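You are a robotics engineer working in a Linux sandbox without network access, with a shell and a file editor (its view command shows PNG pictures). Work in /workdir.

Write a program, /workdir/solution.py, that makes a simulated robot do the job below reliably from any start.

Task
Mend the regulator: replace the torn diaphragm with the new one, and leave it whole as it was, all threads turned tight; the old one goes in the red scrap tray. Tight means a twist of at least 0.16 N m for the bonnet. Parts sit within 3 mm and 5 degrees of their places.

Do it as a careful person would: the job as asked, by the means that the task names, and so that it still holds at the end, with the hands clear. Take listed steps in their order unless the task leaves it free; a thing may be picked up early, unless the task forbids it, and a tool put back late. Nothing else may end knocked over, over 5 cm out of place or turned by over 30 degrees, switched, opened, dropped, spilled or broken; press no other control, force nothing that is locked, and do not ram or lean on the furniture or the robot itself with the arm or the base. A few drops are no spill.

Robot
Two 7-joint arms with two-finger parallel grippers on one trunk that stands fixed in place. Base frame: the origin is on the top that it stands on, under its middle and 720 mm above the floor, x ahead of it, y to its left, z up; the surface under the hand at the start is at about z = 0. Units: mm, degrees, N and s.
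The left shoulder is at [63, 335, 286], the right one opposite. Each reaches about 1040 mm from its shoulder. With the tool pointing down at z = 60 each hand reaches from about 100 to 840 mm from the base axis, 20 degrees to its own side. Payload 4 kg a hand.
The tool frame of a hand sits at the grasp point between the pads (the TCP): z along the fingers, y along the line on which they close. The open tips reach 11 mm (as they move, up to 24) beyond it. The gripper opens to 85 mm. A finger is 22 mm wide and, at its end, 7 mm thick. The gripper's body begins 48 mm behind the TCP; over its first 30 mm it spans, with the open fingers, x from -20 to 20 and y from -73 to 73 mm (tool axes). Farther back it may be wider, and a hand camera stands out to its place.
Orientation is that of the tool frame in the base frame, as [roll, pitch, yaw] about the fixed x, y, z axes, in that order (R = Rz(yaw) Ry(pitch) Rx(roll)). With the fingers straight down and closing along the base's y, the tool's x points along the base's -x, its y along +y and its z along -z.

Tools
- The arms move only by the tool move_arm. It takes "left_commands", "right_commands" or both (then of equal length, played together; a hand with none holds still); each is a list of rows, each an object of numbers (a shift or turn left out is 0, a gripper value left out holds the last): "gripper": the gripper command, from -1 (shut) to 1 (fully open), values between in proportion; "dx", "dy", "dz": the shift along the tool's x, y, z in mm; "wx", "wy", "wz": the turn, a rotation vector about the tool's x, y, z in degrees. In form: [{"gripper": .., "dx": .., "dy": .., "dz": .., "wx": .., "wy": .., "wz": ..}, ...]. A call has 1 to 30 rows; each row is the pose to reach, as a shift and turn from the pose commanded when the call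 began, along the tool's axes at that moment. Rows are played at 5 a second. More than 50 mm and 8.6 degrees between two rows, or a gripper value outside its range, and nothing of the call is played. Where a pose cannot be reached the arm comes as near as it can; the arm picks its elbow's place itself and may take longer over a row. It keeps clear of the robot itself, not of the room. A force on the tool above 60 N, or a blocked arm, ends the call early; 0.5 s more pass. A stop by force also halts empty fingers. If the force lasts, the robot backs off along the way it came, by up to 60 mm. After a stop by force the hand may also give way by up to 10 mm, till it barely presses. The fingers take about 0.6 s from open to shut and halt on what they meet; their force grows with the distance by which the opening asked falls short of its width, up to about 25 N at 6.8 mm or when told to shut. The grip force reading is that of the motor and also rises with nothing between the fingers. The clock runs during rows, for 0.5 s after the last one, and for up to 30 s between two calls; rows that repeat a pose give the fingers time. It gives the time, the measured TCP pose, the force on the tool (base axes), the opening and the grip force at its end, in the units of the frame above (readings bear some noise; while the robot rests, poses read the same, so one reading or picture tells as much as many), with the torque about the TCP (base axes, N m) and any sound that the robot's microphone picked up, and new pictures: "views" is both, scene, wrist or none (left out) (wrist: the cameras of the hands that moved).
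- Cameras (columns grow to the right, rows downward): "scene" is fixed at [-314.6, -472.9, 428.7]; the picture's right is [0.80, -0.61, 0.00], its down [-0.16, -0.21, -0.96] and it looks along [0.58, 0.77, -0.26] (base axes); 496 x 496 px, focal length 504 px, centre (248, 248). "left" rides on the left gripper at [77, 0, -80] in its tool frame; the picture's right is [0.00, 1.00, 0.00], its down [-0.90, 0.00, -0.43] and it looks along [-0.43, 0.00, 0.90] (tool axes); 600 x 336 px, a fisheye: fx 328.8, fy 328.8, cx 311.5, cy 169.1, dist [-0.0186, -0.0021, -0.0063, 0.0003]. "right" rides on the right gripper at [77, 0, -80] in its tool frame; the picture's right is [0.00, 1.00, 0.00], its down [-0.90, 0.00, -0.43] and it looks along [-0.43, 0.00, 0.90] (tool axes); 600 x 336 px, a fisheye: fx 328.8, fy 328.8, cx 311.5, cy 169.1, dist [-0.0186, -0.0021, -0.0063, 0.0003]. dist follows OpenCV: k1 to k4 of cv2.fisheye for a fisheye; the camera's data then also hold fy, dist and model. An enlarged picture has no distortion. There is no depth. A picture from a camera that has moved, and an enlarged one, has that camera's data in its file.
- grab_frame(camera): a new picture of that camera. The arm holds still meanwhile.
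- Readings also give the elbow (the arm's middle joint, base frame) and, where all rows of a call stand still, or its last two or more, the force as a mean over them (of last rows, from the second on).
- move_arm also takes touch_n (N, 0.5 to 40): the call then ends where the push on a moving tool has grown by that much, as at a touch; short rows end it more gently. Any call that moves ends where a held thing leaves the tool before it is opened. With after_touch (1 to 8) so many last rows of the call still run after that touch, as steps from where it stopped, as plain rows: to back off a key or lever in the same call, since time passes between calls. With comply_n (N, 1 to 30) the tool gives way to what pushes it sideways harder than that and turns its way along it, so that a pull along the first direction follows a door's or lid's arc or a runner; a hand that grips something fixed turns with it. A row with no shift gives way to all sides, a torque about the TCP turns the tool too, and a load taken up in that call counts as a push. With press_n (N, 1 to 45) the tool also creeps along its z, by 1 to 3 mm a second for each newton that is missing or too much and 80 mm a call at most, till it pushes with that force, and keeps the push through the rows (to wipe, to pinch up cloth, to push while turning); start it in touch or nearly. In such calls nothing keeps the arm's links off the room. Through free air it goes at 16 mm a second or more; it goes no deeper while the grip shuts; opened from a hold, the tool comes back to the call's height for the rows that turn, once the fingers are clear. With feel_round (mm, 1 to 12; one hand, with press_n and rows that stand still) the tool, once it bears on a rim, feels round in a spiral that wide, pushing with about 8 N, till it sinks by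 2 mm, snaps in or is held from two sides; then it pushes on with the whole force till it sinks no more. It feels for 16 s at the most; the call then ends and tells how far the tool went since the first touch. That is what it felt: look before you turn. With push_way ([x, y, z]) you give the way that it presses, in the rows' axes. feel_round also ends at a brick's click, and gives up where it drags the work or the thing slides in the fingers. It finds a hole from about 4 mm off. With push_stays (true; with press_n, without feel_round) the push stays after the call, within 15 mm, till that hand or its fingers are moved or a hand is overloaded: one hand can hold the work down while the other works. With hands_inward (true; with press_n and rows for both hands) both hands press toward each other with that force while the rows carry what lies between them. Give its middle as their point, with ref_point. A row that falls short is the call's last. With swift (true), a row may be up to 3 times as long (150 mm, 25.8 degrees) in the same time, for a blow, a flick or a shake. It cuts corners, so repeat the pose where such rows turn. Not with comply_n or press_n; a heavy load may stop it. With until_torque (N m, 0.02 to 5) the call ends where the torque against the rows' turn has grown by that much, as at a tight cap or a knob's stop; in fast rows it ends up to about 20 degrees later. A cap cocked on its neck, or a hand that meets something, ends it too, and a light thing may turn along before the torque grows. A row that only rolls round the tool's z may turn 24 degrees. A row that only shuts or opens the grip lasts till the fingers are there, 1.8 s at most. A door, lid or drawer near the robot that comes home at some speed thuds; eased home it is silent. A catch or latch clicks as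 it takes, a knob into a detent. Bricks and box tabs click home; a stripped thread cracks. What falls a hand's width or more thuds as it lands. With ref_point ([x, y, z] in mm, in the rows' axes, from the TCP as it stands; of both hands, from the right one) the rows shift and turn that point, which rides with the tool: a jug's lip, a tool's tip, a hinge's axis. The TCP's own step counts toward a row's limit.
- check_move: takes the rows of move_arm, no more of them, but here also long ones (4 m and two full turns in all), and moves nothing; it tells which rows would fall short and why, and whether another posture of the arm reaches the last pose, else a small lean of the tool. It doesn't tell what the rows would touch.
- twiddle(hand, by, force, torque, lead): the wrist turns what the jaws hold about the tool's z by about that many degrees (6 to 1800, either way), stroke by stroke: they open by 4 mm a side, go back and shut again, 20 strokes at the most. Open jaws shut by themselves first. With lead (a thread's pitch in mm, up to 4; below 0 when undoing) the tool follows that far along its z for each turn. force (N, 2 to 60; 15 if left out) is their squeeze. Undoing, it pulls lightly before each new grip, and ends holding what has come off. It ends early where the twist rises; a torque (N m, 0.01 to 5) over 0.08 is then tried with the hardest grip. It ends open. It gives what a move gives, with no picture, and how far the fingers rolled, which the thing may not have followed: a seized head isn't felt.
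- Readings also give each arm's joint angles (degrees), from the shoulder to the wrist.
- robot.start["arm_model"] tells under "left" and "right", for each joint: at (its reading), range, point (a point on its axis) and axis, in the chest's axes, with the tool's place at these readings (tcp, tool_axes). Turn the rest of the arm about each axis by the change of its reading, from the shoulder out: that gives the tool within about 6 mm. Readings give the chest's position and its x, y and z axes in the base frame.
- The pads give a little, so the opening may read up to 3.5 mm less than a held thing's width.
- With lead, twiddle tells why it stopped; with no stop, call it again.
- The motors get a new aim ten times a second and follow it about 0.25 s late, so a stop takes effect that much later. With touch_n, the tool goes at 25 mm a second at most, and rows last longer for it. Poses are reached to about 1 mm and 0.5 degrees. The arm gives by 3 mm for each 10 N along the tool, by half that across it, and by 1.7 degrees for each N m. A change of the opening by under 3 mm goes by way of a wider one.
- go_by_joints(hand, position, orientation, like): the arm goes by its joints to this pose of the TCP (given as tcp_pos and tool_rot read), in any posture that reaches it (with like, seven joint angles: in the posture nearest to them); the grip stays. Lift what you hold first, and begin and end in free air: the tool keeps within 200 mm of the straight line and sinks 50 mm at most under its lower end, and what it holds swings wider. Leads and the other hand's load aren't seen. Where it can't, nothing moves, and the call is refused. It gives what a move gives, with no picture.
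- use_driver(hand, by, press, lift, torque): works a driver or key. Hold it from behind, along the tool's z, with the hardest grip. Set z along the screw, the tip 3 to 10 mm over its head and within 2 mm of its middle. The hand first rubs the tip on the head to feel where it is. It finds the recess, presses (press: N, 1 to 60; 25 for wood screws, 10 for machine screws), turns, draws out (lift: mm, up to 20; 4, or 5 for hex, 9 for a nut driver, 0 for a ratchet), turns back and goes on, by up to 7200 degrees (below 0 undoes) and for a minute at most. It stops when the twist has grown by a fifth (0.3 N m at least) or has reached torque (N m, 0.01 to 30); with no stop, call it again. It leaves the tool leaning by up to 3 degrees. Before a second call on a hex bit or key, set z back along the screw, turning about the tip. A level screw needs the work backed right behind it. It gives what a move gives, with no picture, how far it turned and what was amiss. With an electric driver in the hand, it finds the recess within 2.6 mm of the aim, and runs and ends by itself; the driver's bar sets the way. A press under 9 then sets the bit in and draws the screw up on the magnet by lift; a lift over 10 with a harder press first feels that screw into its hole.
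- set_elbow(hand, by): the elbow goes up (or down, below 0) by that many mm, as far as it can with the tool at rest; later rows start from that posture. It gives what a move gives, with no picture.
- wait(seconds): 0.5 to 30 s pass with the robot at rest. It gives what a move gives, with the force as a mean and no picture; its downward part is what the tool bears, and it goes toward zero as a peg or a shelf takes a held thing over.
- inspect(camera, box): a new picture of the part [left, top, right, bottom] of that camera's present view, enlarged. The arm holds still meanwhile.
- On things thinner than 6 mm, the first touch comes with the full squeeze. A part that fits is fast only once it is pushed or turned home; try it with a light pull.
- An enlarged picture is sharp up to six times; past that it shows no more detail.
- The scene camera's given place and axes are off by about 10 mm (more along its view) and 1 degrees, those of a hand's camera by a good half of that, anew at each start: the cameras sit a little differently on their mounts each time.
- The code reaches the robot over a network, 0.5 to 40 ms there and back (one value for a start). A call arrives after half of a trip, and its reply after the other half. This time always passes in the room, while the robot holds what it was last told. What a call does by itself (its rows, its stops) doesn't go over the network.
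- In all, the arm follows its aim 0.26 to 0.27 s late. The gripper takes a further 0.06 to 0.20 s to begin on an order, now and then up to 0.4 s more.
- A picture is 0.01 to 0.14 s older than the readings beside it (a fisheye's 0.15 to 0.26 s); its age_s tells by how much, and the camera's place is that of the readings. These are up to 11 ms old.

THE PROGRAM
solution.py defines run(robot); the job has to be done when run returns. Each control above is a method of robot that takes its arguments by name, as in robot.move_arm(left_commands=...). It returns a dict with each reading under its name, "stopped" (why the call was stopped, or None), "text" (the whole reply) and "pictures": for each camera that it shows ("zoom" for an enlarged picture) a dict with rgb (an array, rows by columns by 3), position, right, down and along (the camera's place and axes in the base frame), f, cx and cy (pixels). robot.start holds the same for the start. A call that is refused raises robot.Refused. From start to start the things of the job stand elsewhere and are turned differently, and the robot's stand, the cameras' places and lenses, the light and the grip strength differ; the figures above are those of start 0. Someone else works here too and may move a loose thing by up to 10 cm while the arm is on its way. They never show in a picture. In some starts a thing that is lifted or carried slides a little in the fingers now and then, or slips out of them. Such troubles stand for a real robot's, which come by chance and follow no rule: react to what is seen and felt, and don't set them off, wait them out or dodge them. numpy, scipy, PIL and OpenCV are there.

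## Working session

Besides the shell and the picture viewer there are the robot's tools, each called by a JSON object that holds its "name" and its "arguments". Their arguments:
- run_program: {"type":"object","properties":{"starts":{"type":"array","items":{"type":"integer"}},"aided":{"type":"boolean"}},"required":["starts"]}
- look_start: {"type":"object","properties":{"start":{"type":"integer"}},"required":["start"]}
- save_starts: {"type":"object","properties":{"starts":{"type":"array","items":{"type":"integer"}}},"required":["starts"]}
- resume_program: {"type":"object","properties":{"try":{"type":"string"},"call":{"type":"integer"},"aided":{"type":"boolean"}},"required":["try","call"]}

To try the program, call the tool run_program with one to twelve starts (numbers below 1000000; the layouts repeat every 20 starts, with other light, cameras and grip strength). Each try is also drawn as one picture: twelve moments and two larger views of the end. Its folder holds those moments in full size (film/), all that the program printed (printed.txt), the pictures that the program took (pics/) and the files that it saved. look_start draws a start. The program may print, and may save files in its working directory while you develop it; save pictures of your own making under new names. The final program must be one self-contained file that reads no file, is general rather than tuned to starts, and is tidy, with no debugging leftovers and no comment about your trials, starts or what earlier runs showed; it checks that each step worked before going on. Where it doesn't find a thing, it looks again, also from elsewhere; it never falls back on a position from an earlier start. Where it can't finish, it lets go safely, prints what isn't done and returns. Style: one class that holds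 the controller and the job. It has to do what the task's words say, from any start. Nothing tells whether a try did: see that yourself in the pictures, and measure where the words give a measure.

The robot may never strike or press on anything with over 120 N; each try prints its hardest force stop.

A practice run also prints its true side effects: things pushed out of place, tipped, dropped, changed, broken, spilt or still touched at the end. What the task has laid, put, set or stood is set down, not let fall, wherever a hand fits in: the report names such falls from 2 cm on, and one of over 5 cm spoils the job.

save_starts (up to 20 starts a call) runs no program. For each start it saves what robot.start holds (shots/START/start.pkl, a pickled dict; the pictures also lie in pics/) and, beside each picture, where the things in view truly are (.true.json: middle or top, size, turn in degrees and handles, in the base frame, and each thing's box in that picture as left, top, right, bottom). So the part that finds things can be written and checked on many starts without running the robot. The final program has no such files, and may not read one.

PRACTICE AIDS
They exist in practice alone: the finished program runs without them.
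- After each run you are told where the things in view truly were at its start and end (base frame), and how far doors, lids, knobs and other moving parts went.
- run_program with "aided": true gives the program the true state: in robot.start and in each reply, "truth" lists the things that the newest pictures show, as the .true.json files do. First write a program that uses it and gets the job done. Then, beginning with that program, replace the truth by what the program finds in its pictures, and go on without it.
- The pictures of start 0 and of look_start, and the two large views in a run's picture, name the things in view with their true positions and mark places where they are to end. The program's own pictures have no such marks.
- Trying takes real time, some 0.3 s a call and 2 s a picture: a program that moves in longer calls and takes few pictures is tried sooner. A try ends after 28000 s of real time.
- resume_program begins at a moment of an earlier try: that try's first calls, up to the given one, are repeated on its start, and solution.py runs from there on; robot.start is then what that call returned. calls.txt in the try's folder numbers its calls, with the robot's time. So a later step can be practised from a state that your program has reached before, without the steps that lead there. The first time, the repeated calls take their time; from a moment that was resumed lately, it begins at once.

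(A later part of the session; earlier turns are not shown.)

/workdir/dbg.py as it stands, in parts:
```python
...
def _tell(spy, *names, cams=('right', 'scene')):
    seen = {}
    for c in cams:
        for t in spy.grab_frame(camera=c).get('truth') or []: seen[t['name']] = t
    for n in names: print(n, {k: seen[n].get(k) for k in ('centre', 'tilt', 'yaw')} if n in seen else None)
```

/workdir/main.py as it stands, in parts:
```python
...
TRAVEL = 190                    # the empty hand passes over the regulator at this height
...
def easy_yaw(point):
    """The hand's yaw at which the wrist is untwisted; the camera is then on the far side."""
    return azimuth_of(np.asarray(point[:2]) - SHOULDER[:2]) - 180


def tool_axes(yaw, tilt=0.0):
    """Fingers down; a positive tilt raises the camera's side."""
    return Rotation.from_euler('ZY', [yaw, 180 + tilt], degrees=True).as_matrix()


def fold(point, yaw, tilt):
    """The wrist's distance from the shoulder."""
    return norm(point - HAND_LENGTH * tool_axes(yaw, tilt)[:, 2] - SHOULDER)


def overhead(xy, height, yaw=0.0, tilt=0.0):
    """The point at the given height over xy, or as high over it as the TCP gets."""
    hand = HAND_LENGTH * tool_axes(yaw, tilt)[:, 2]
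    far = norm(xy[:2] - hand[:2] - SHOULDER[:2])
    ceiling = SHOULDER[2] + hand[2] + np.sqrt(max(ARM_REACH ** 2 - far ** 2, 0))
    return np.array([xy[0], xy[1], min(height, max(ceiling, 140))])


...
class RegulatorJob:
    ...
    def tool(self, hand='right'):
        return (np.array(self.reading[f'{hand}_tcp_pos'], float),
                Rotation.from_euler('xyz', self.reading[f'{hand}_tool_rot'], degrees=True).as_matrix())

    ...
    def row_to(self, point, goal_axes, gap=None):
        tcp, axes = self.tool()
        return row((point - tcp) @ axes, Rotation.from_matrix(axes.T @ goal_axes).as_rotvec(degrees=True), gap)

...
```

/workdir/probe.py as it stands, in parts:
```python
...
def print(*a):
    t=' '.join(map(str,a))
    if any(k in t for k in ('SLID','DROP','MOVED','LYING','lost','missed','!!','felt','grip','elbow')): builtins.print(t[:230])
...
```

View /workdir/runs/026_start102/film.png

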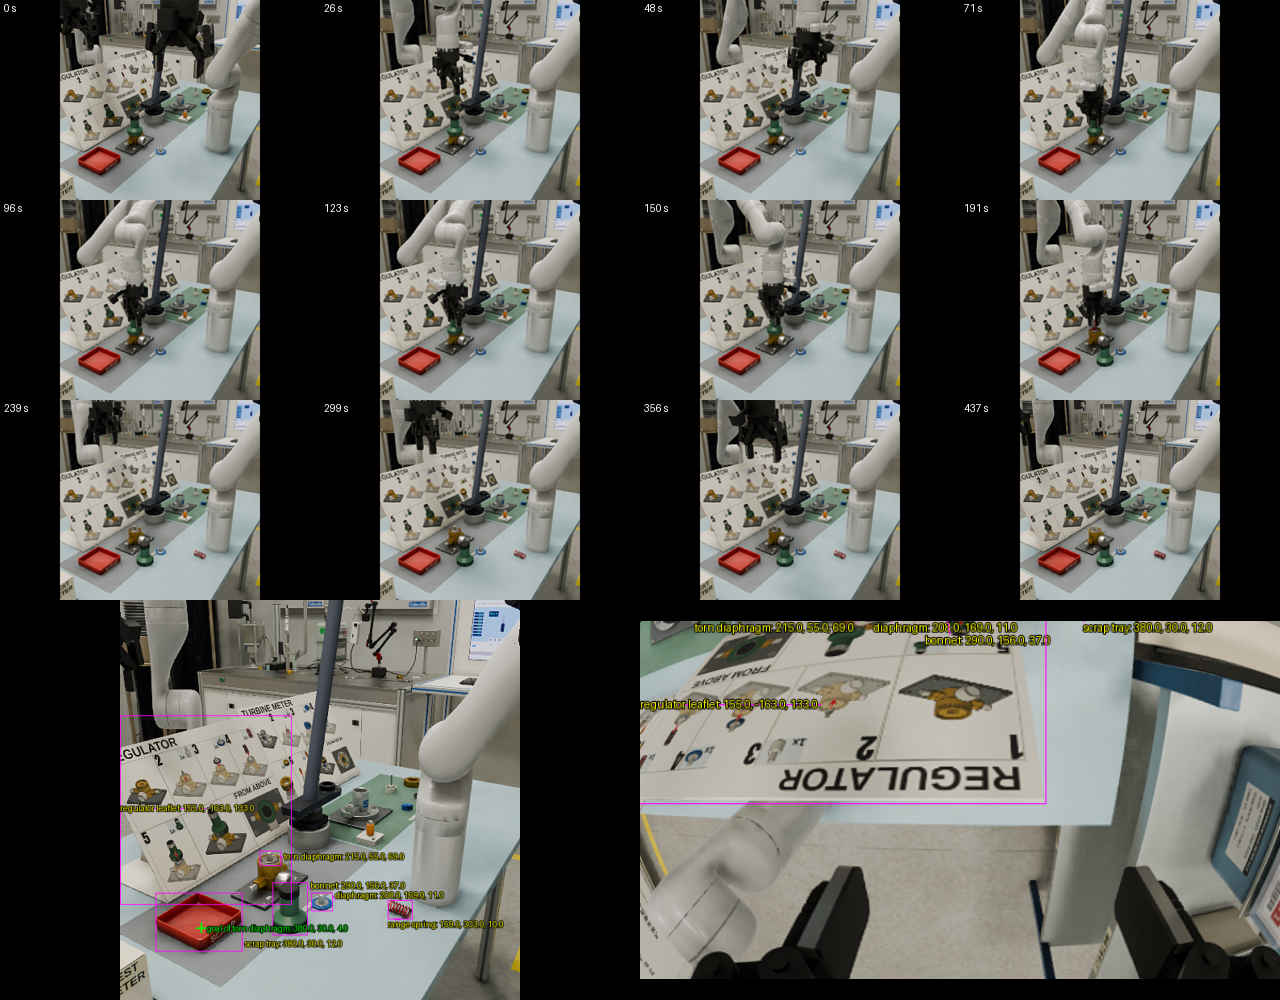

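View /workdir/runs/026_start104/film.png

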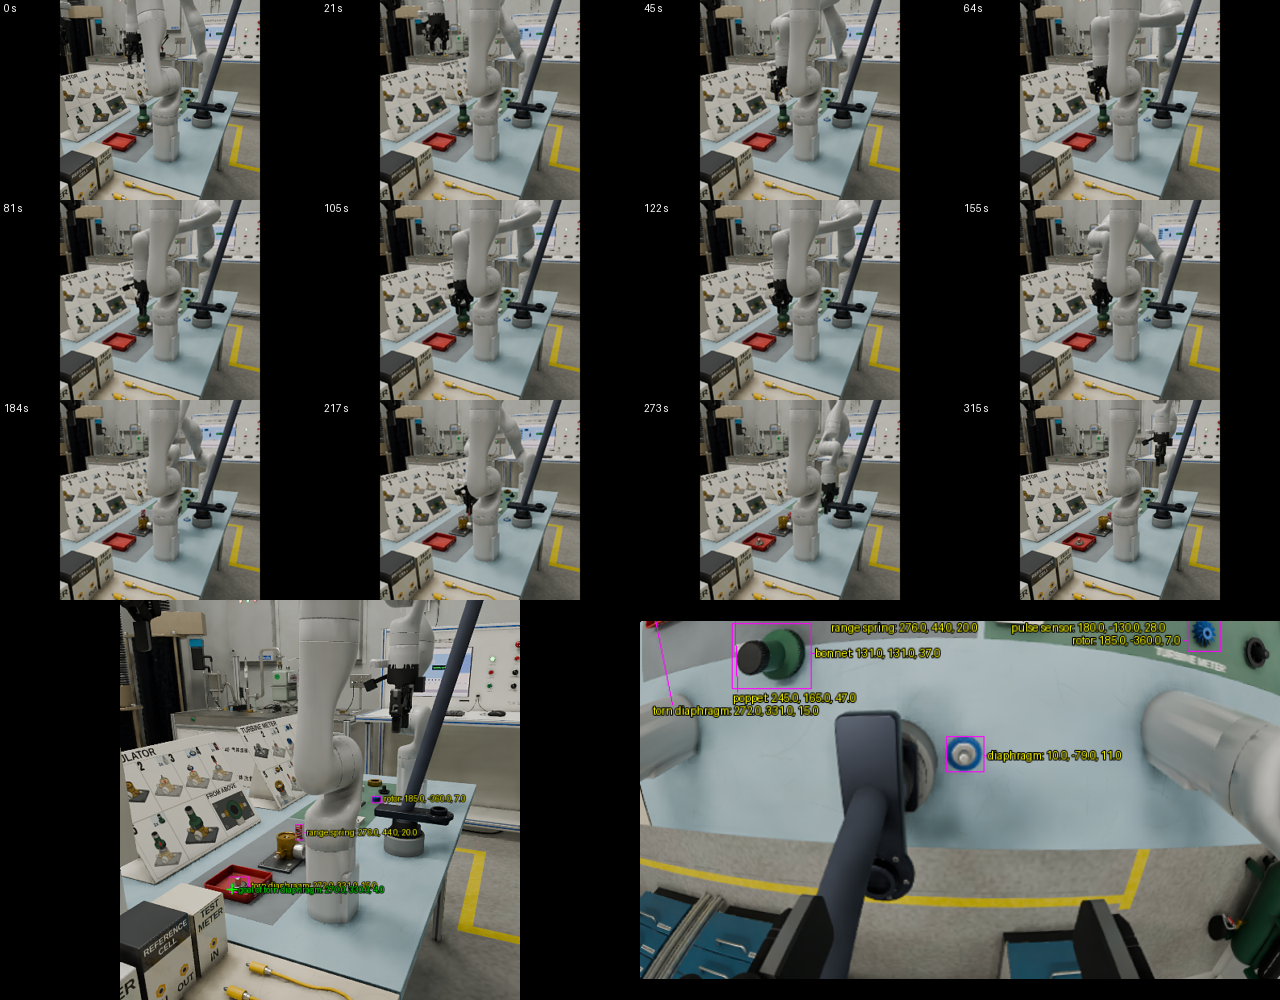

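```bash
cd /workdir && ls runs/026_start102 runs/026_start102/pics | head -120; cut -c1-200 runs/026_start102/calls.txt | sed -n 95,300p | cut -c1-150; cat rep.py; cat dbg.py
```

```text
runs/026_start102:
calls.txt
film
film.png
pics
printed.txt
solution.py

runs/026_start102/pics:
000_left.json
000_left.png
000_right.json
000_right.png
000_scene.json
000_scene.png
005_right.json
005_right.png
007_right.json
007_right.png
011_right.json
011_right.png
013_right.json
013_right.png
017_zoom.json
017_zoom.png
021_zoom.json
021_zoom.png
024_zoom.json
024_zoom.png
028_zoom.json
028_zoom.png
031_zoom.json
031_zoom.png
034_zoom.json
034_zoom.png
039_zoom.json
039_zoom.png
044_zoom.json
044_zoom.png
047_zoom.json
047_zoom.png
124_zoom.json
124_zoom.png
129_zoom.json
129_zoom.png
132_zoom.json
132_zoom.png
135_zoom.json
135_zoom.png
142_zoom.json
142_zoom.png
149_zoom.json
149_zoom.png
158_zoom.json
158_zoom.png
161_zoom.json
161_zoom.png
165_zoom.json
165_zoom.png
167_zoom.json
167_zoom.png
174_zoom.json
174_zoom.png
177_zoom.json
177_zoom.png
180_zoom.json
180_zoom.png
184_right.json
184_right.png
186_right.json
186_right.png
188_right.json
188_right.png
192_zoom.json
192_zoom.png
197_zoom.json
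197_zoom.png
201_right.json
201_right.png
204_right.json
204_right.png
207_right.json
207_right.png
211_right.json
211_right.png
213_right.json
213_right.png
215_right.json
215_right.png
219_zoom.json
219_zoom.png
225_zoom.json
225_zoom.png
229_right.json
229_right.png
231_right.json
231_right.png
234_right.json
234_right.png
236_right.json
236_right.png
239_right.json
239_right.png
243_right.json
243_right.png
245_right.json
245_right.png
250_zoom.json
250_zoom.png
257_zoom.json
257_zoom.png
259_zoom.json
259_zoom.png
263_zoom.json
263_zoom.png
265_zoom.json
265_zoom.png
269_zoom.json
269_zoom.png
275_zoom.json
95 141.7 s move_arm
96 142.7 s move_arm
97 143.7 s move_arm
98 144.6 s move_arm
99 145.6 s move_arm
100 146.9 s move_arm
101 149.9 s move_arm
102 150.0 s inspect
103 152.5 s move_arm
104 152.6 s check_move
105 154.1 s move_arm
106 155.7 s move_arm
107 155.7 s inspect
108 159.8 s move_arm
109 159.8 s inspect
110 161.2 s move_arm
111 166.5 s move_arm
112 166.6 s inspect
113 168.1 s move_arm
114 170.6 s move_arm
115 171.8 s move_arm
116 172.7 s move_arm
117 173.8 s move_arm
118 173.9 s inspect
119 174.1 s check_move
120 175.0 s move_arm
121 176.4 s move_arm
122 177.5 s move_arm
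123 180.2 s move_arm
124 180.2 s inspect
125 181.3 s move_arm
126 184.0 s move_arm
127 185.0 s move_arm
128 185.9 s move_arm
129 186.9 s move_arm
130 187.8 s move_arm
131 188.7 s move_arm
132 189.7 s move_arm
133 189.7 s inspect
134 191.4 s move_arm
135 191.4 s inspect
136 191.8 s check_move
137 193.3 s move_arm
138 194.7 s move_arm
139 194.7 s inspect
140 197.6 s move_arm
141 197.6 s inspect
142 198.9 s move_arm
143 201.7 s move_arm
144 201.8 s check_move
145 203.5 s move_arm
146 206.2 s move_arm
147 206.3 s inspect
148 206.3 s check_move
149 208.8 s move_arm
150 208.8 s inspect
151 208.9 s check_move
152 211.6 s move_arm
153 211.6 s inspect
154 214.2 s move_arm
155 216.3 s move_arm
156 216.3 s grab_frame
157 219.7 s move_arm
158 219.7 s grab_frame
159 223.3 s move_arm
160 223.3 s grab_frame
161 223.6 s check_move
162 226.0 s move_arm
163 226.0 s inspect
164 226.0 s check_move
165 226.1 s check_move
166 226.1 s check_move
167 228.2 s move_arm
168 228.2 s inspect
169 228.3 s check_move
170 231.4 s move_arm
171 234.4 s move_arm
172 234.4 s grab_frame
173 239.3 s move_arm
174 239.3 s grab_frame
175 244.7 s move_arm
176 246.2 s move_arm
177 246.2 s grab_frame
178 251.6 s move_arm
179 252.8 s move_arm
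180 252.8 s grab_frame
181 256.1 s move_arm
182 256.1 s grab_frame
183 259.6 s move_arm
184 259.6 s grab_frame
185 259.9 s check_move
186 264.9 s move_arm
187 266.0 s move_arm
188 266.0 s inspect
189 266.1 s check_move
190 266.1 s check_move
191 266.1 s check_move
192 268.3 s move_arm
193 268.3 s inspect
194 268.3 s check_move
195 271.4 s move_arm
196 275.4 s move_arm
197 275.4 s grab_frame
198 279.3 s move_arm
199 279.3 s grab_frame
200 282.1 s move_arm
201 282.1 s grab_frame
202 286.9 s move_arm
203 286.9 s grab_frame
204 292.4 s move_arm
205 293.9 s move_arm
206 293.9 s grab_frame
207 299.4 s move_arm
208 300.5 s move_arm
209 300.5 s grab_frame
210 303.6 s move_arm
211 303.7 s grab_frame
212 303.9 s check_move
213 307.2 s move_arm
214 309.5 s move_arm
215 313.4 s move_arm
216 313.4 s inspect
217 314.6 s move_arm
218 318.4 s move_arm
219 319.3 s move_arm
220 320.2 s move_arm
221 321.2 s move_arm
222 321.2 s inspect
223 322.9 s move_arm
224 322.9 s inspect
225 323.5 s check_move
226 324.8 s move_arm
227 327.1 s move_arm
228 327.2 s inspect
229 328.8 s move_arm
230 328.8 s inspect
231 330.3 s move_arm
232 335.6 s move_arm
233 335.7 s inspect
234 337.2 s move_arm
235 339.9 s move_arm
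236 341.0 s move_arm
237 342.0 s move_arm
238 343.1 s move_arm
239 343.1 s inspect
240 345.3 s move_arm
241 349.4 s move_arm
242 349.4 s grab_frame
243 352.8 s move_arm
244 352.8 s grab_frame
245 356.2 s move_arm
246 356.2 s grab_frame
247 356.6 s check_move
248 359.0 s move_arm
249 359.0 s inspect
250 359.1 s check_move
251 359.1 s check_move
252 359.1 s check_move
253 361.2 s move_arm
254 361.3 s inspect
255 361.3 s check_move
256 364.5 s move_arm
257 367.5 s move_arm
258 367.5 s grab_frame
259 372.3 s move_arm
260 372.3 s grab_frame
261 377.6 s move_arm
262 379.1 s move_arm
263 379.1 s grab_frame
264 384.5 s move_arm
265 385.7 s move_arm
266 385.7 s grab_frame
267 388.9 s move_arm
268 388.9 s grab_frame
269 392.5 s move_arm
270 392.5 s grab_frame
271 392.8 s check_move
272 397.7 s move_arm
273 398.9 s move_arm
274 398.9 s inspect
275 398.9 s check_move
276 399.0 s check_move
277 399.0 s check_move
278 401.1 s move_arm
279 401.1 s inspect
280 401.2 s check_move
281 404.5 s move_arm
282 408.4 s move_arm
283 408.4 s grab_frame
284 412.3 s move_arm
285 412.3 s grab_frame
286 414.9 s move_arm
287 414.9 s grab_frame
288 419.7 s move_arm
289 419.8 s grab_frame
290 425.2 s move_arm
291 426.7 s move_arm
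292 426.7 s grab_frame
293 432.0 s move_arm
294 433.1 s move_arm
295 433.2 s grab_frame
296 436.3 s move_arm
297 436.3 s grab_frame
298 437.5 s move_arm
"""offline views from a run's pictures"""
import json,glob,re,cv2,numpy as np,pickle
from main import *
from scipy.spatial.transform import Rotation
class Run:
    def __init__(s,name):
        s.dir=f'runs/{name}'; s.log=open(s.dir+'/dbg.txt').read().split('\n')
        s.files=[f for f in sorted(glob.glob(s.dir+'/pics/*.png'),key=lambda f:int(f.split('/')[-1].split('_')[0])) if not f.split('/')[-1].startswith('000')]
        c=[l for l in s.log if '< calibrate True' in l][0]
        g=lambda k:np.array([float(x) for x in re.search(k+r' \[([^\]]*)\]',c)[1].split()])
        s.job=RegulatorJob.__new__(RegulatorJob); s.job.mount,s.job.body,s.job.grey=g('mount'),g('body'),g('grey')
        s.state={}; last=None
        for l in s.log:
            m=re.search(r' t[\d.]+ \[([^\]]*)\] \[([^\]]*)\].* op([\d.]+)',l)
            if m: last=([float(x) for x in m[1].split(',')],[float(x) for x in m[2].split(',')],float(m[3]))
            m=re.search(r' pic(\d+)$',l)
            if m: s.state[int(m[1])]=last
    def shot(s,k,point=None):
        f=s.files[k-1]; p=json.load(open(f[:-4]+'.json')); p['rgb']=cv2.imread(f)[...,::-1]
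        t,r,o=s.state[k]
        return Record(picture=p,tcp=np.array(t),axes=Rotation.from_euler('xyz',r,degrees=True).as_matrix(),opening=o,point=None if point is None else np.array(point,float))
    def view(s,k,point=None): return s.job.view(s.shot(k,point))
def panel(run,k,point,part,pose,w=320):
    v=run.view(k,point); rgb=cv2.resize(np.ascontiguousarray(run.shot(k).picture['rgb']),v.free.shape[::-1],interpolation=cv2.INTER_AREA).copy()
    e=evidence(v,part.colour); ev=np.dstack([((e+1)*127).astype(np.uint8)]*3)
    m=outline(v,part,pose)[part.colour]; cs,_=cv2.findContours(m,cv2.RETR_LIST,cv2.CHAIN_APPROX_NONE); cv2.drawContours(ev,cs,-1,(255,0,0),1)
    return [rgb,ev]


# ======================= DEBUG
import functools, pickle, time as _time
_LOG = open('dbg.txt', 'w')
_TN = {'bonnet': 'bonnet', 'spring': 'range spring', 'new diaphragm': 'diaphragm', 'torn diaphragm': 'torn diaphragm', 'scrap tray': 'red scrap tray'}
np.set_printoptions(precision=1, suppress=True, linewidth=200)
class _Spy:
    def __init__(s, r):
        s._r = r; s.start = r.start; s.Refused = r.Refused; s.n = 0; s.truth = {}; s.depth = 0; s.pics = 0; s.hook = None
    def __getattr__(s, name):
        f = getattr(s._r, name)
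        def g(**kw):
            if s.hook: kw = s.hook(name, kw) or kw
            rep = f(**kw); s.n += 1
            for t in rep.get('truth') or []: s.truth[t['name']] = dict(t, n=s.n)
            if name in ('move_arm', 'wait'):
                extra = [x[:160] for x in rep['text'].split('\n') if x and not x.startswith(('left_', 'right_', 'chest', 'clock', 'right joints', 'left joints', 'hardest', 'stops so'))]
                extra = ['TOUCH' if 'as was asked' in x else x for x in extra]
                rows = kw.get('right_commands') or []
                _LOG.write('  ' * s.depth + f"#{s.n} {name[:4]} n{len(rows)} { {k: v for k, v in kw.items() if 'commands' not in k} or ''} t{rep['clock']} {rep['right_tcp_pos']} {rep['right_tool_rot']} F{rep['right_contact_force']} T{rep['right_torque'][2]} op{rep['right_opening']} {extra or ''}\n")
            elif name in ('inspect', 'grab_frame'):
                s.pics += 1; _LOG.write('  ' * s.depth + f"#{s.n} {name} pic{s.pics}\n")
            elif name == 'check_move' and 'every row' not in rep['text']:
                _LOG.write('  ' * s.depth + f"#{s.n} check {rep['text'][:200]!r}\n")
            _LOG.flush()
            return rep
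        return g
def _fmt(v):
    if isinstance(v, Record):
        d = vars(v)
        if 'name' in d: return d['name']
        if 'foot' in d: return f"<{v.foot} tilt {tilt_of(v.axis):.0f} az {azimuth_of(v.axis):.0f}" + (f" s{v.score:.2f}>" if 'score' in d else '>')
        if 'point' in d and 'yaw' in d: return f"<grasp {v.point} twist {v.yaw - easy_yaw(v.point):.0f} w{v.width:.0f} tilt {v.tilt:.0f} {v.right_it}>"
        return '<rec>'
    if isinstance(v, (list, tuple)): return '[' + ' '.join(_fmt(x) for x in v) + ']'
    if isinstance(v, float): return f'{v:.2f}'
    return str(v)
def _wrap(name):
    f = getattr(RegulatorJob, name)
    @functools.wraps(f)
    def g(self, *a, **k):
        spy = self.robot; _LOG.write('  ' * spy.depth + f"> {name} {' '.join(_fmt(x) for x in a)}\n"); spy.depth += 1; t0 = _time.process_time()
        try: r = f(self, *a, **k)
        finally: spy.depth -= 1
        part = next((x for x in a if isinstance(x, Record) and hasattr(x, 'name')), None) or (self.hold.part if self.hold else None); more = ''
        if part and name in ('measure', 'search', 'examine', 'see_held', 'check_hold', 'seated', 'take_hold'):
            t = spy.truth.get(_TN[part.name]); p = self.held_pose() if self.hold else r if name in ('search', 'examine') else self.poses.get(part.name)
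            if p: more += f' pose {_fmt(p)}'
            if t and p and 'centre' in t: more += f" TRUE mid {t['centre']} tilt {t.get('tilt')} err {middle(part, p) - t['centre']} age {spy.n - t['n']}"
            if self.hold: more += f' grasp {self.hold.grasp} askew {self.hold.askew}'
        if name in ('measure', 'see_held', 'look_into_tray') and not (name == 'see_held' and part is TORN): more += f' LK {(part or TRAY).name.split()[0]} {_LAST[0]:.2f}'
        if name == 'calibrate': more = f" mount {self.mount} body {self.body} grey {self.grey} TRUE {spy.truth.get('bonnet', {}).get('centre')}"
        _LOG.write('  ' * spy.depth + f"< {name} {_fmt(r)}{more} cpu {_time.process_time() - t0:.1f}\n"); _LOG.flush()
        return r
    setattr(RegulatorJob, name, g)
for _n in 'survey clear scrap assemble unscrew spin_off locate tighten draw_tight check_bonnet_home grip_bonnet twist pick plan_grasp approach take_hold see_held check_hold lift carry set_down install let_go free_spot calibrate candidates examine search measure seated look_into_tray withdraw'.split():
    if hasattr(RegulatorJob, _n): _wrap(_n)
_lk = likeness; _LAST = [0]
def likeness(v, part, pose):
    _LAST[0] = _lk(v, part, pose); return _LAST[0]
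_fa = foreign_area
def foreign_area(v, t):
    a = _fa(v, t); _LOG.write(f'foreign area {a:.0f}\n'); return a
def run(robot):
    spy = _Spy(robot)
    if 'right' not in (robot.start.get('pictures') or {}) or robot.start['pictures']['right'].get('model') != 'fisheye':
        spy.start = dict(robot.wait(seconds=0.5)); spy.start['pictures'] = robot.grab_frame(camera='right')['pictures']
    job = RegulatorJob(spy)
    try: _SCRIPT(job, spy) if '_SCRIPT' in globals() else job.run()
    except Exception:
        import traceback; print(traceback.format_exc()[-1200:])
    print('calls', spy.n, 'pics', spy.pics, 'clock', job.reading['clock'])

def _state(job, mount, body, grey, **poses):
    job.mount, job.body, job.grey = np.array(mount), np.array(body), np.array(grey, float)
    job.clutter = np.zeros(GROUND.shape[:2]); job.clutter[norm(GROUND, axis=-1) < 60] = 1; job.clutter[GROUND[..., 0] > 450] = 1; job.clutter[GROUND[..., 1] < -190] = 1
    for p, k in ((BONNET, 'b'), (SPRING, 's'), (NEW, 'n'), (TORN, 't'), (TRAY, 'y')): job.poses[p.name] = placed(poses[k])
def _tell(spy, *names, cams=('right', 'scene')):
    seen = {}
    for c in cams:
        for t in spy.grab_frame(camera=c).get('truth') or []: seen[t['name']] = t
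    for n in names: print(n, {k: seen[n].get(k) for k in ('centre', 'tilt', 'yaw')} if n in seen else None)
```

```bash
cd /workdir && cat main.py dbg.py > solution.py; cat ev.py; cat show.py; cat sheet.py
```

```text
import sys,re,glob
import numpy as np
for d in sorted(sum([glob.glob(f'runs/{a}_start*') for a in sys.argv[1:]],[]),key=lambda d:int(d.split('start')[1])):
    L=open(d+'/dbg.txt').read().split('\n'); ev=[]; part=None; ask=False; fm=0; step=''
    for l in L:
        t=l.strip()
        if l.startswith('> '): step=l[2:].strip()
        m=re.match(r'> (pick|take_hold) (\w+)',t)
        if m: part=m.group(2); ask=False
        m=re.search(r' F\[([^\]]*)\]',t)
        if m: fm=max(fm,np.linalg.norm([float(x) for x in m.group(1).split(',')]))
        if 'left the tool' in t: ev.append(f'SLIP:{part}@{t.split()[0]}')
        if 'right hand out of reach' in t: ev.append('short'+t.split()[0])
        if 'press_n' in t: ev.append('feel')
        if 'sound' in t or 'thud' in t or 'heard' in t: ev.append('sound'+t.split()[0])
        if t.startswith('< check_hold') and 'askew True' in t and not ask: ask=True; ev.append(f'slide:{part}'+re.search(r'grasp (\[.*?\])',t).group(1).replace('  ',' '))
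        if t.startswith('> search') and step!='survey': ev.append('search:'+t.split()[2])
        if t.startswith('< pick False'): ev.append('pickF:'+str(part))
        if t.startswith('< approach False'): ev.append('apprF')
        if t.startswith('< install False'): ev.append('instF:'+str(part))
        if t.startswith('< set_down False'): ev.append('setF:'+str(part))
        if t.startswith('> spin_off 56'): ev.append('respin')
        if t.startswith('DROP'): ev.append(t[:22])
        m=re.search(r'err \[([^\]]*)\] age 0',t)
        if m and re.match(r'< (check_hold True|take_hold|seated True)',t):
            e=np.array([float(x) for x in m.group(1).split()])
            if abs(e).max()>4.5: ev.append(f'ERR{e.round().astype(int).tolist()}')
    lk={}
    for l in L:
        m=re.search(r'< (measure|see_held|look_into_tray) (\S+).* LK (\w+) ([\d.-]+)',l)
        if m and m[2]!='None': k=m[3][:2]+('h' if m[1]=='see_held' else ''); lk[k]=min(lk.get(k,1),float(m[4]))
        if m and m[2]=='None' and m[1]=='see_held' and float(m[4])<0.55: ev.append(f'unseen:{m[3]}{m[4]}')
    ev.append('| '+' '.join(f'{k}{v}' for k,v in lk.items() if v<0.78))
    print(d[5:],f'Fmax {fm:.0f}',' '.join(ev))
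import sys,re
skip=re.compile(r'^ *(#|> (see_held|check_hold|twist|measure|take_hold|plan_grasp|grip_bonnet|candidates|examine|approach|lift|let_go|free_spot|look_into_tray|seated|carry)|< (grip_bonnet|see_held|let_go|approach True|lift True|carry True|seated True))')
def quiet(l):
    m=re.search(r'err \[([^\]]*)\]',l)
    if m and re.search(r'< (check_hold True|measure \d|take_hold)',l):
        e=[abs(float(x)) for x in m.group(1).split()]
        return max(e)<1.6 and 'askew True' not in l
    return False
for r in sys.argv[1:]:
    print('=====',r)
    for l in open(f'runs/{r}/dbg.txt'):
        l=l.rstrip()
        if l.strip().startswith('#') and (("['" in l and 'TOUCH' not in l and 'torque grew' not in l) or 'press_n' in l or 'check ' in l): print(l[:260]); continue
        if not skip.match(l) and not quiet(l): print(re.sub(r' cpu \S+| age 0| az -?\d+','',l)[:200])
import cv2,glob,numpy as np,sys,os
def sheet(fs,n=3,w=600,out='t.png'):
    ims=[]
    for f in fs:
        im=cv2.imread(f); s=w/max(im.shape[:2]); im=cv2.resize(im,None,fx=s,fy=s,interpolation=cv2.INTER_AREA if s<1 else cv2.INTER_CUBIC)
        cv2.putText(im,'/'.join(f.split('/')[-3:])[:-4].replace('/pics',''),(3,16),0,0.55,(0,255,255),1); ims.append(im)
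    rows=[]
    for i in range(0,len(ims),n):
        r=ims[i:i+n]; H=max(x.shape[0] for x in r); c=np.zeros((H,w*n,3),np.uint8)
        for k,x in enumerate(r): c[:x.shape[0],k*w:k*w+x.shape[1]]=x
        rows.append(c)
    cv2.imwrite(out,np.vstack(rows))
if __name__=='__main__':
    sheet(sys.argv[3:],int(sys.argv[1]),int(sys.argv[2]))
```

{"name": "run_program", "arguments": {"starts": [102,104], "aided": true}}

```text
start 102: the program ran to its end; ended at 495 s after 356 calls; force stops 0; side effects: none; picture: runs/027_start102/film.png
truly, at the start (base frame, mm): diaphragm middle [208.0, 169.0, 11.0], turned 81.0 degrees; bonnet middle [215.0, 55.0, 88.0], turned 180.0 degrees; red scrap tray top [380.0, 30.0, 4.0], turned -180.0 degrees; scrap tray middle [380.0, 30.0, 12.0], turned -180.0 degrees; regulator leaflet middle [155.0, -163.0, 133.0], turned -180.0 degrees; yellow hose middle [610.0, 307.0, 4.0]; yellow hose plug middle [582.0, 206.0, 8.0], turned -180.0 degrees; dust cap middle [750.0, -245.0, 355.0], turned -90.0 degrees
truly, at the end (base frame, mm): diaphragm middle [215.0, 55.0, 69.0], turned 76.0 degrees; bonnet middle [215.0, 55.0, 88.0], turned -56.0 degrees; torn diaphragm middle [381.0, 33.0, 15.0], turned 160.0 degrees; red scrap tray top [380.0, 30.0, 4.0], turned -180.0 degrees; regulator leaflet middle [155.0, -163.0, 133.0], turned -180.0 degrees; scrap tray middle [380.0, 30.0, 12.0], turned -180.0 degrees; pulse sensor middle [-80.0, 120.0, 28.0], turned -180.0 degrees
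The bonnet was tightened with 0.28 N m.
The regulator is mended.
calls 356 pics 53 clock 495.0

start 104: the program ran to its end; ended at 549 s after 400 calls; force stops 0; side effects: none; picture: runs/027_start104/film.png
truly, at the start (base frame, mm): diaphragm middle [87.0, -29.0, 11.0], turned 158.0 degrees; bonnet middle [245.0, 165.0, 88.0], turned -90.0 degrees; red scrap tray top [270.0, 330.0, 4.0], turned -90.0 degrees; dust cap middle [545.0, 700.0, 355.0], turned 0.0 degrees; regulator leaflet middle [538.0, 181.0, 133.0], turned -90.0 degrees; gas meter middle [610.0, 685.0, 220.0], turned 0.0 degrees; dust cap middle [675.0, 700.0, 355.0], turned 0.0 degrees; pulse sensor middle [180.0, -130.0, 28.0], turned -90.0 degrees; scrap tray middle [270.0, 330.0, 12.0], turned -90.0 degrees; turbine meter leaflet middle [534.0, -350.0, 133.0], turned -90.0 degrees
truly, at the end (base frame, mm): diaphragm middle [245.0, 165.0, 69.0], turned -151.0 degrees; bonnet middle [245.0, 165.0, 88.0], turned 38.0 degrees; torn diaphragm middle [272.0, 331.0, 15.0], turned -56.0 degrees; red scrap tray top [270.0, 330.0, 4.0], turned -90.0 degrees; scrap tray middle [270.0, 330.0, 12.0], turned -90.0 degrees; dust cap middle [545.0, 700.0, 355.0], turned 0.0 degrees; regulator leaflet middle [538.0, 181.0, 133.0], turned -90.0 degrees; pulse sensor middle [180.0, -130.0, 28.0], turned -90.0 degrees
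The bonnet was tightened with 0.29 N m.
The regulator is mended.
calls 400 pics 63 clock 549.3
```

```bash
cd /workdir && sed -n 168,240p runs/026_start104/calls.txt | tr '\n' ';' ; echo; ls runs/026_start104/pics/*.png | xargs -n1 basename | tr '\n' ' '; python ev.py 027; python sheet.py 4 330 $(ls runs/026_start104/pics/*.png | tail -12)
```

```text
168 231.7 s move_arm;169 235.4 s move_arm;170 235.4 s inspect;171 236.5 s move_arm;172 238.6 s move_arm;173 239.6 s move_arm;174 240.5 s move_arm;175 241.4 s move_arm;176 241.4 s inspect;177 243.2 s move_arm;178 243.2 s check_move;179 244.5 s move_arm;180 245.9 s move_arm;181 249.0 s move_arm;182 249.9 s move_arm;183 253.9 s move_arm;184 254.7 s move_arm;185 257.2 s move_arm;186 258.5 s move_arm;187 259.2 s move_arm;188 260.4 s move_arm;189 260.4 s inspect;190 260.6 s check_move;191 261.8 s move_arm;192 262.9 s move_arm;193 262.9 s grab_frame;194 263.0 s check_move;195 266.1 s move_arm;196 267.2 s move_arm;197 273.2 s move_arm;198 273.2 s inspect;199 273.4 s check_move;200 275.3 s move_arm;201 277.3 s move_arm;202 277.3 s inspect;203 277.3 s check_move;204 279.8 s move_arm;205 279.8 s inspect;206 279.8 s check_move;207 282.6 s move_arm;208 282.6 s inspect;209 287.5 s move_arm;210 291.1 s move_arm;211 291.1 s grab_frame;212 295.6 s move_arm;213 295.6 s grab_frame;214 300.6 s move_arm;215 302.1 s move_arm;216 302.1 s grab_frame;217 302.8 s check_move;218 305.5 s move_arm;219 305.5 s inspect;220 305.6 s check_move;221 306.3 s move_arm;222 309.0 s move_arm;223 309.0 s inspect;224 309.1 s check_move;225 309.1 s check_move;226 312.8 s move_arm;227 312.8 s inspect;228 313.7 s check_move;229 313.7 s check_move;230 313.8 s check_move;231 313.8 s check_move;232 313.8 s check_move;233 313.8 s check_move;234 313.8 s check_move;235 313.8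 s check_move;236 313.8 s check_move;237 313.8 s check_move;238 314.7 s move_arm;
000_left.png 000_right.png 000_scene.png 006_right.png 008_right.png 012_right.png 014_right.png 018_zoom.png 022_zoom.png 025_zoom.png 029_zoom.png 032_zoom.png 036_zoom.png 041_zoom.png 045_zoom.png 048_zoom.png 138_zoom.png 143_zoom.png 146_zoom.png 149_zoom.png 156_zoom.png 163_zoom.png 172_zoom.png 175_zoom.png 179_zoom.png 181_zoom.png 185_zoom.png 191_zoom.png 195_right.png 201_zoom.png 207_zoom.png 222_zoom.png 226_right.png 232_zoom.png 236_zoom.png 239_zoom.png 242_zoom.png 246_right.png 248_right.png 251_right.png 254_zoom.png 259_zoom.png 263_zoom.png 027_start102 Fmax 5 slide:bonnet[ 0.1 22.6 0.5] | 
027_start104 Fmax 8 slide:spring[ 1.2 18.6 9.4] pickF:new search:new | 
```

View /workdir/t.png

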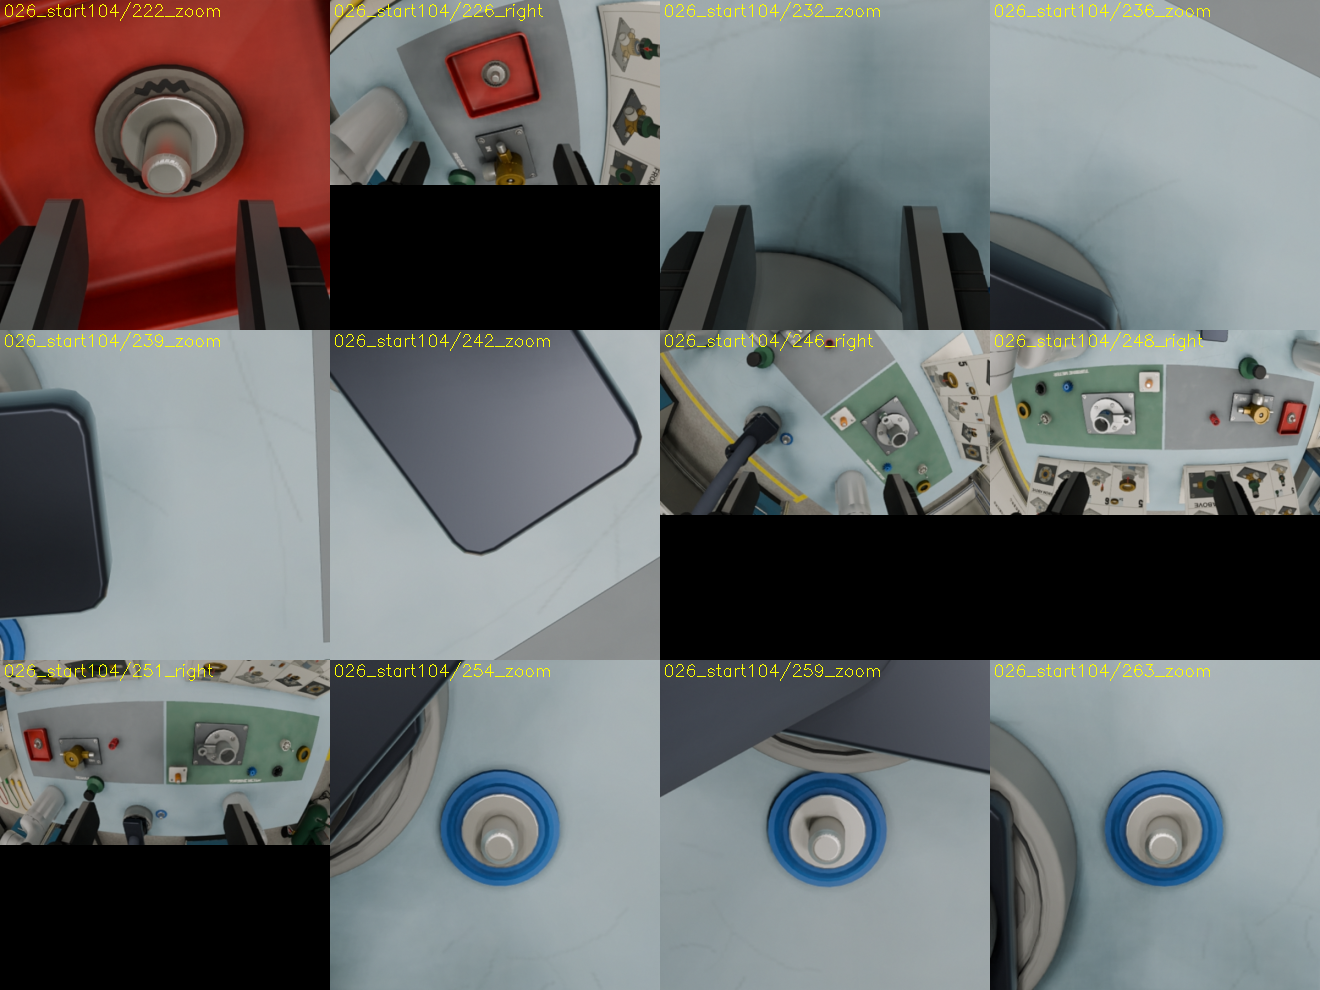

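```bash
cd /workdir && cat > probe1.py <<'E'

def _SCRIPT(job, spy):
    r = spy._r
    print(job.reading['right_tcp_pos'], job.reading['right_tool_rot'], job.reading['right_joint angles'], job.reading['right_elbow'])
    _tell(spy, 'diaphragm')
    P = np.array([10., -79, 32.5])
    for tilt in (0, 20, -20):
      for twist in ([0, -30, 30, -60, 60, -90, 90, -110, 110, 140, -140] if tilt == 0 else [0, 45, -45, 90, -90]):
        yaw = easy_yaw(P) + twist
        tcp, point, axes = job.tool()[0], P, tool_axes(yaw, tilt)
        above = overhead(point, max(point[2], TRAVEL))
        halfway = (overhead(tcp, max(tcp[2], TRAVEL)) + above) / 2
        rows = [job.row_to(halfway, tool_axes((job.yaw() + yaw) / 2)), job.row_to(above, tool_axes(yaw)),
                job.row_to(overhead(point, point[2] + 80, yaw, tilt), axes) if tilt else job.row_to(point, axes),
                job.row_to(point, axes)]
        print(tilt, twist, round(fold(P, yaw, tilt)), r.check_move(right_commands=rows)['text'][:330].replace('\n', ' | '))
E
cat main.py dbg.py probe1.py > solution.py
```

```text
(no output)
```

{"name": "resume_program", "arguments": {"try": "026_start104", "call": 227, "aided": true}}

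```text
start 104: the program ran to its end; ended at 314 s after 25 calls; force stops 0; side effects: none; picture: runs/028_start104/film.png
truly, at the start (base frame, mm): diaphragm middle [87.0, -29.0, 11.0], turned 158.0 degrees; bonnet middle [245.0, 165.0, 88.0], turned -90.0 degrees; red scrap tray top [270.0, 330.0, 4.0], turned -90.0 degrees; dust cap middle [545.0, 700.0, 355.0], turned 0.0 degrees; regulator leaflet middle [538.0, 181.0, 133.0], turned -90.0 degrees; gas meter middle [610.0, 685.0, 220.0], turned 0.0 degrees; dust cap middle [675.0, 700.0, 355.0], turned 0.0 degrees; pulse sensor middle [180.0, -130.0, 28.0], turned -90.0 degrees; scrap tray middle [270.0, 330.0, 12.0], turned -90.0 degrees; turbine meter leaflet middle [534.0, -350.0, 133.0], turned -90.0 degrees
truly, at the end (base frame, mm): poppet middle [245.0, 165.0, 47.0], turned -90.0 degrees; diaphragm middle [10.0, -79.0, 11.0], turned 171.0 degrees; range spring middle [277.0, 44.0, 20.0], turned -69.0 degrees; bonnet middle [131.0, 131.0, 37.0], turned 44.0 degrees; torn diaphragm middle [272.0, 331.0, 15.0], turned -57.0 degrees; red scrap tray top [270.0, 330.0, 4.0], turned -90.0 degrees; pulse sensor middle [180.0, -130.0, 28.0], turned -90.0 degrees; dust cap middle [545.0, 700.0, 355.0], turned 0.0 degrees; rotor middle [185.0, -360.0, 7.0], turned -70.0 degrees
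; no clear posture reaches the last pose from here)
0 110 265 right hand would fall short: row 2, 3, 4 (row 2: the arm would meet the robot's body; short by 4.0 mm and 16.0 degrees; no clear posture reaches the last pose from here)
0 140 265 right hand would fall short: row 3, 4 (row 3: the arm would meet the robot's body; short by 27.0 mm and 0.0 degrees; no clear posture reaches the last pose from here)
0 -140 265 right hand would fall short: row 3, 4 (row 3: the arm would meet the robot's body; short by 29.0 mm and 0.0 degrees; no clear posture reaches the last pose from here)
20 0 158 right hand would fall short: row 3, 4 (row 3: joint 4 at its end (1 is at the shoulder); short by 25.0 mm and 6.0 degrees; no clear posture reaches the last pose from here)
20 45 203 right hand would fall short: row 2, 3, 4 (row 2: the arm would meet the robot's body; short by 25.0 mm and 31.0 degrees; no clear posture reaches the last pose from here)
20 -45 203 right hand would fall short: row 3, 4 (row 3: joint 4 at its end (1 is at the shoulder); short by 8.0 mm and 2.0 degrees; no clear posture reaches the last pose from here)
20 90 283 right hand would fall short: row 2, 3, 4 (row 2: the arm would meet the robot's body; short by 8.0 mm and 37.0 degrees; no clear posture reaches the last pose from here)
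20 -90 283 right hand would fall short: row 3, 4 (row 3: the arm would meet the robot's body; short by 80.0 mm and 20.0 degrees; no clear posture reaches the last pose from here)
-20 0 367 right hand would fall short: row 3, 4 (row 3: the arm would meet the robot's body; short by 73.0 mm and 21.0 degrees; no clear posture reaches the last pose from here; it does with the tool turned by [17.0, 24.0, -7.0] degrees about the base axes)
-20 45 345 right hand would fall short: row 2, 3, 4 (row 2: the arm would meet the robot's body; short by 25.0 mm and 31.0 degrees; no clear posture reaches the last pose from here)
-20 -45 345 right hand would fall short: row 3, 4 (row 3: the arm would meet the robot's body; short by 43.0 mm and 11.0 degrees; no clear posture reaches the last pose from here)
-20 90 283 right hand would fall short: row 2, 3, 4 (row 2: the arm would meet the robot's body; short by 8.0 mm and 37.0 degrees; no clear posture reaches the last pose from here)
-20 -90 283 right hand would fall short: row 3, 4 (row 3: the arm would meet the robot's body; short by 79.0 mm and 19.0 degrees; no clear posture reaches the last pose from here)
calls 2 pics 2 clock 313.9
```

```bash
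cd /workdir && head -12 runs/028_start104/printed.txt | cut -c1-330; ls runs/028_start104/film
```

```text
[41.2, -77.5, 299.8] [179.7, -0.1, 1.4] [75.2, -5.9, -16.7, 113.2, -1.7, 72.8, -89.9] [52.3, -373.7, 703.4]
diaphragm {'centre': [10.0, -79.0, 11.0], 'tilt': 0, 'yaw': 171.0}
0 0 265 right hand would fall short: row 3, 4 (row 3: the arm would meet the robot's body; short by 135.0 mm and 0.0 degrees; no clear posture reaches the last pose from here; it does with the tool turned by [-6.0, 29.0, 0.0] degrees about the base axes)
0 -30 265 right hand would fall short: row 3, 4 (row 3: the arm would meet the robot's body; short by 50.0 mm and 0.0 degrees; no clear posture reaches the last pose from here; it does with the tool turned by [-14.0, 5.0, 0.0] degrees about the base axes)
0 30 265 right hand would fall short: row 2, 3, 4 (row 2: the arm would meet the robot's body; short by 17.0 mm and 19.0 degrees; no clear posture reaches the last pose from here; it does with the tool turned by [2.0, 30.0, 0.0] degrees about the base axes)
0 -60 265 right hand would fall short: row 2, 3, 4 (row 2: the arm would meet the robot's body; short by 15.0 mm and 5.0 degrees; no clear posture reaches the last pose from here)
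0 60 265 right hand would fall short: row 2, 3, 4 (row 2: the arm would meet the robot's body; short by 31.0 mm and 44.0 degrees; no clear posture reaches the last pose from here)
0 -90 265 right hand would fall short: row 3, 4 (row 3: the arm would meet the robot's body; short by 160.0 mm and 0.0 degrees; no clear posture reaches the last pose from here)
0 90 265 right hand would fall short: row 2, 3, 4 (row 2: the arm would meet the robot's body; short by 8.0 mm and 37.0 degrees; no clear posture reaches the last pose from here)
0 -110 265 right hand would fall short: row 3, 4 (row 3: the arm would meet the robot's body; short by 73.0 mm and 0.0 degrees; no clear posture reaches the last pose from here)
0 110 265 right hand would fall short: row 2, 3, 4 (row 2: the arm would meet the robot's body; short by 4.0 mm and 16.0 degrees; no clear posture reaches the last pose from here)
0 140 265 right hand would fall short: row 3, 4 (row 3: the arm would meet the robot's body; short by 27.0 mm and 0.0 degrees; no clear posture reaches the last pose from here)
00_0s.png
01_21s.png
02_45s.png
03_64s.png
04_88s.png
05_105s.png
06_130s.png
07_155s.png
08_195s.png
09_231s.png
10_291s.png
11_314s.png
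```

```bash
cd /workdir && python sheet.py 2 650 runs/028_start104/pics/*scene.png runs/026_start102/pics/000_scene.png runs/026_start104/pics/246_right.png start0/pics/000_scene.png; ls runs/028_start104/pics/
```

```text
264_zoom.json
264_zoom.png
266_right.json
266_right.png
267_right.json
267_right.png
268_scene.json
268_scene.png
```

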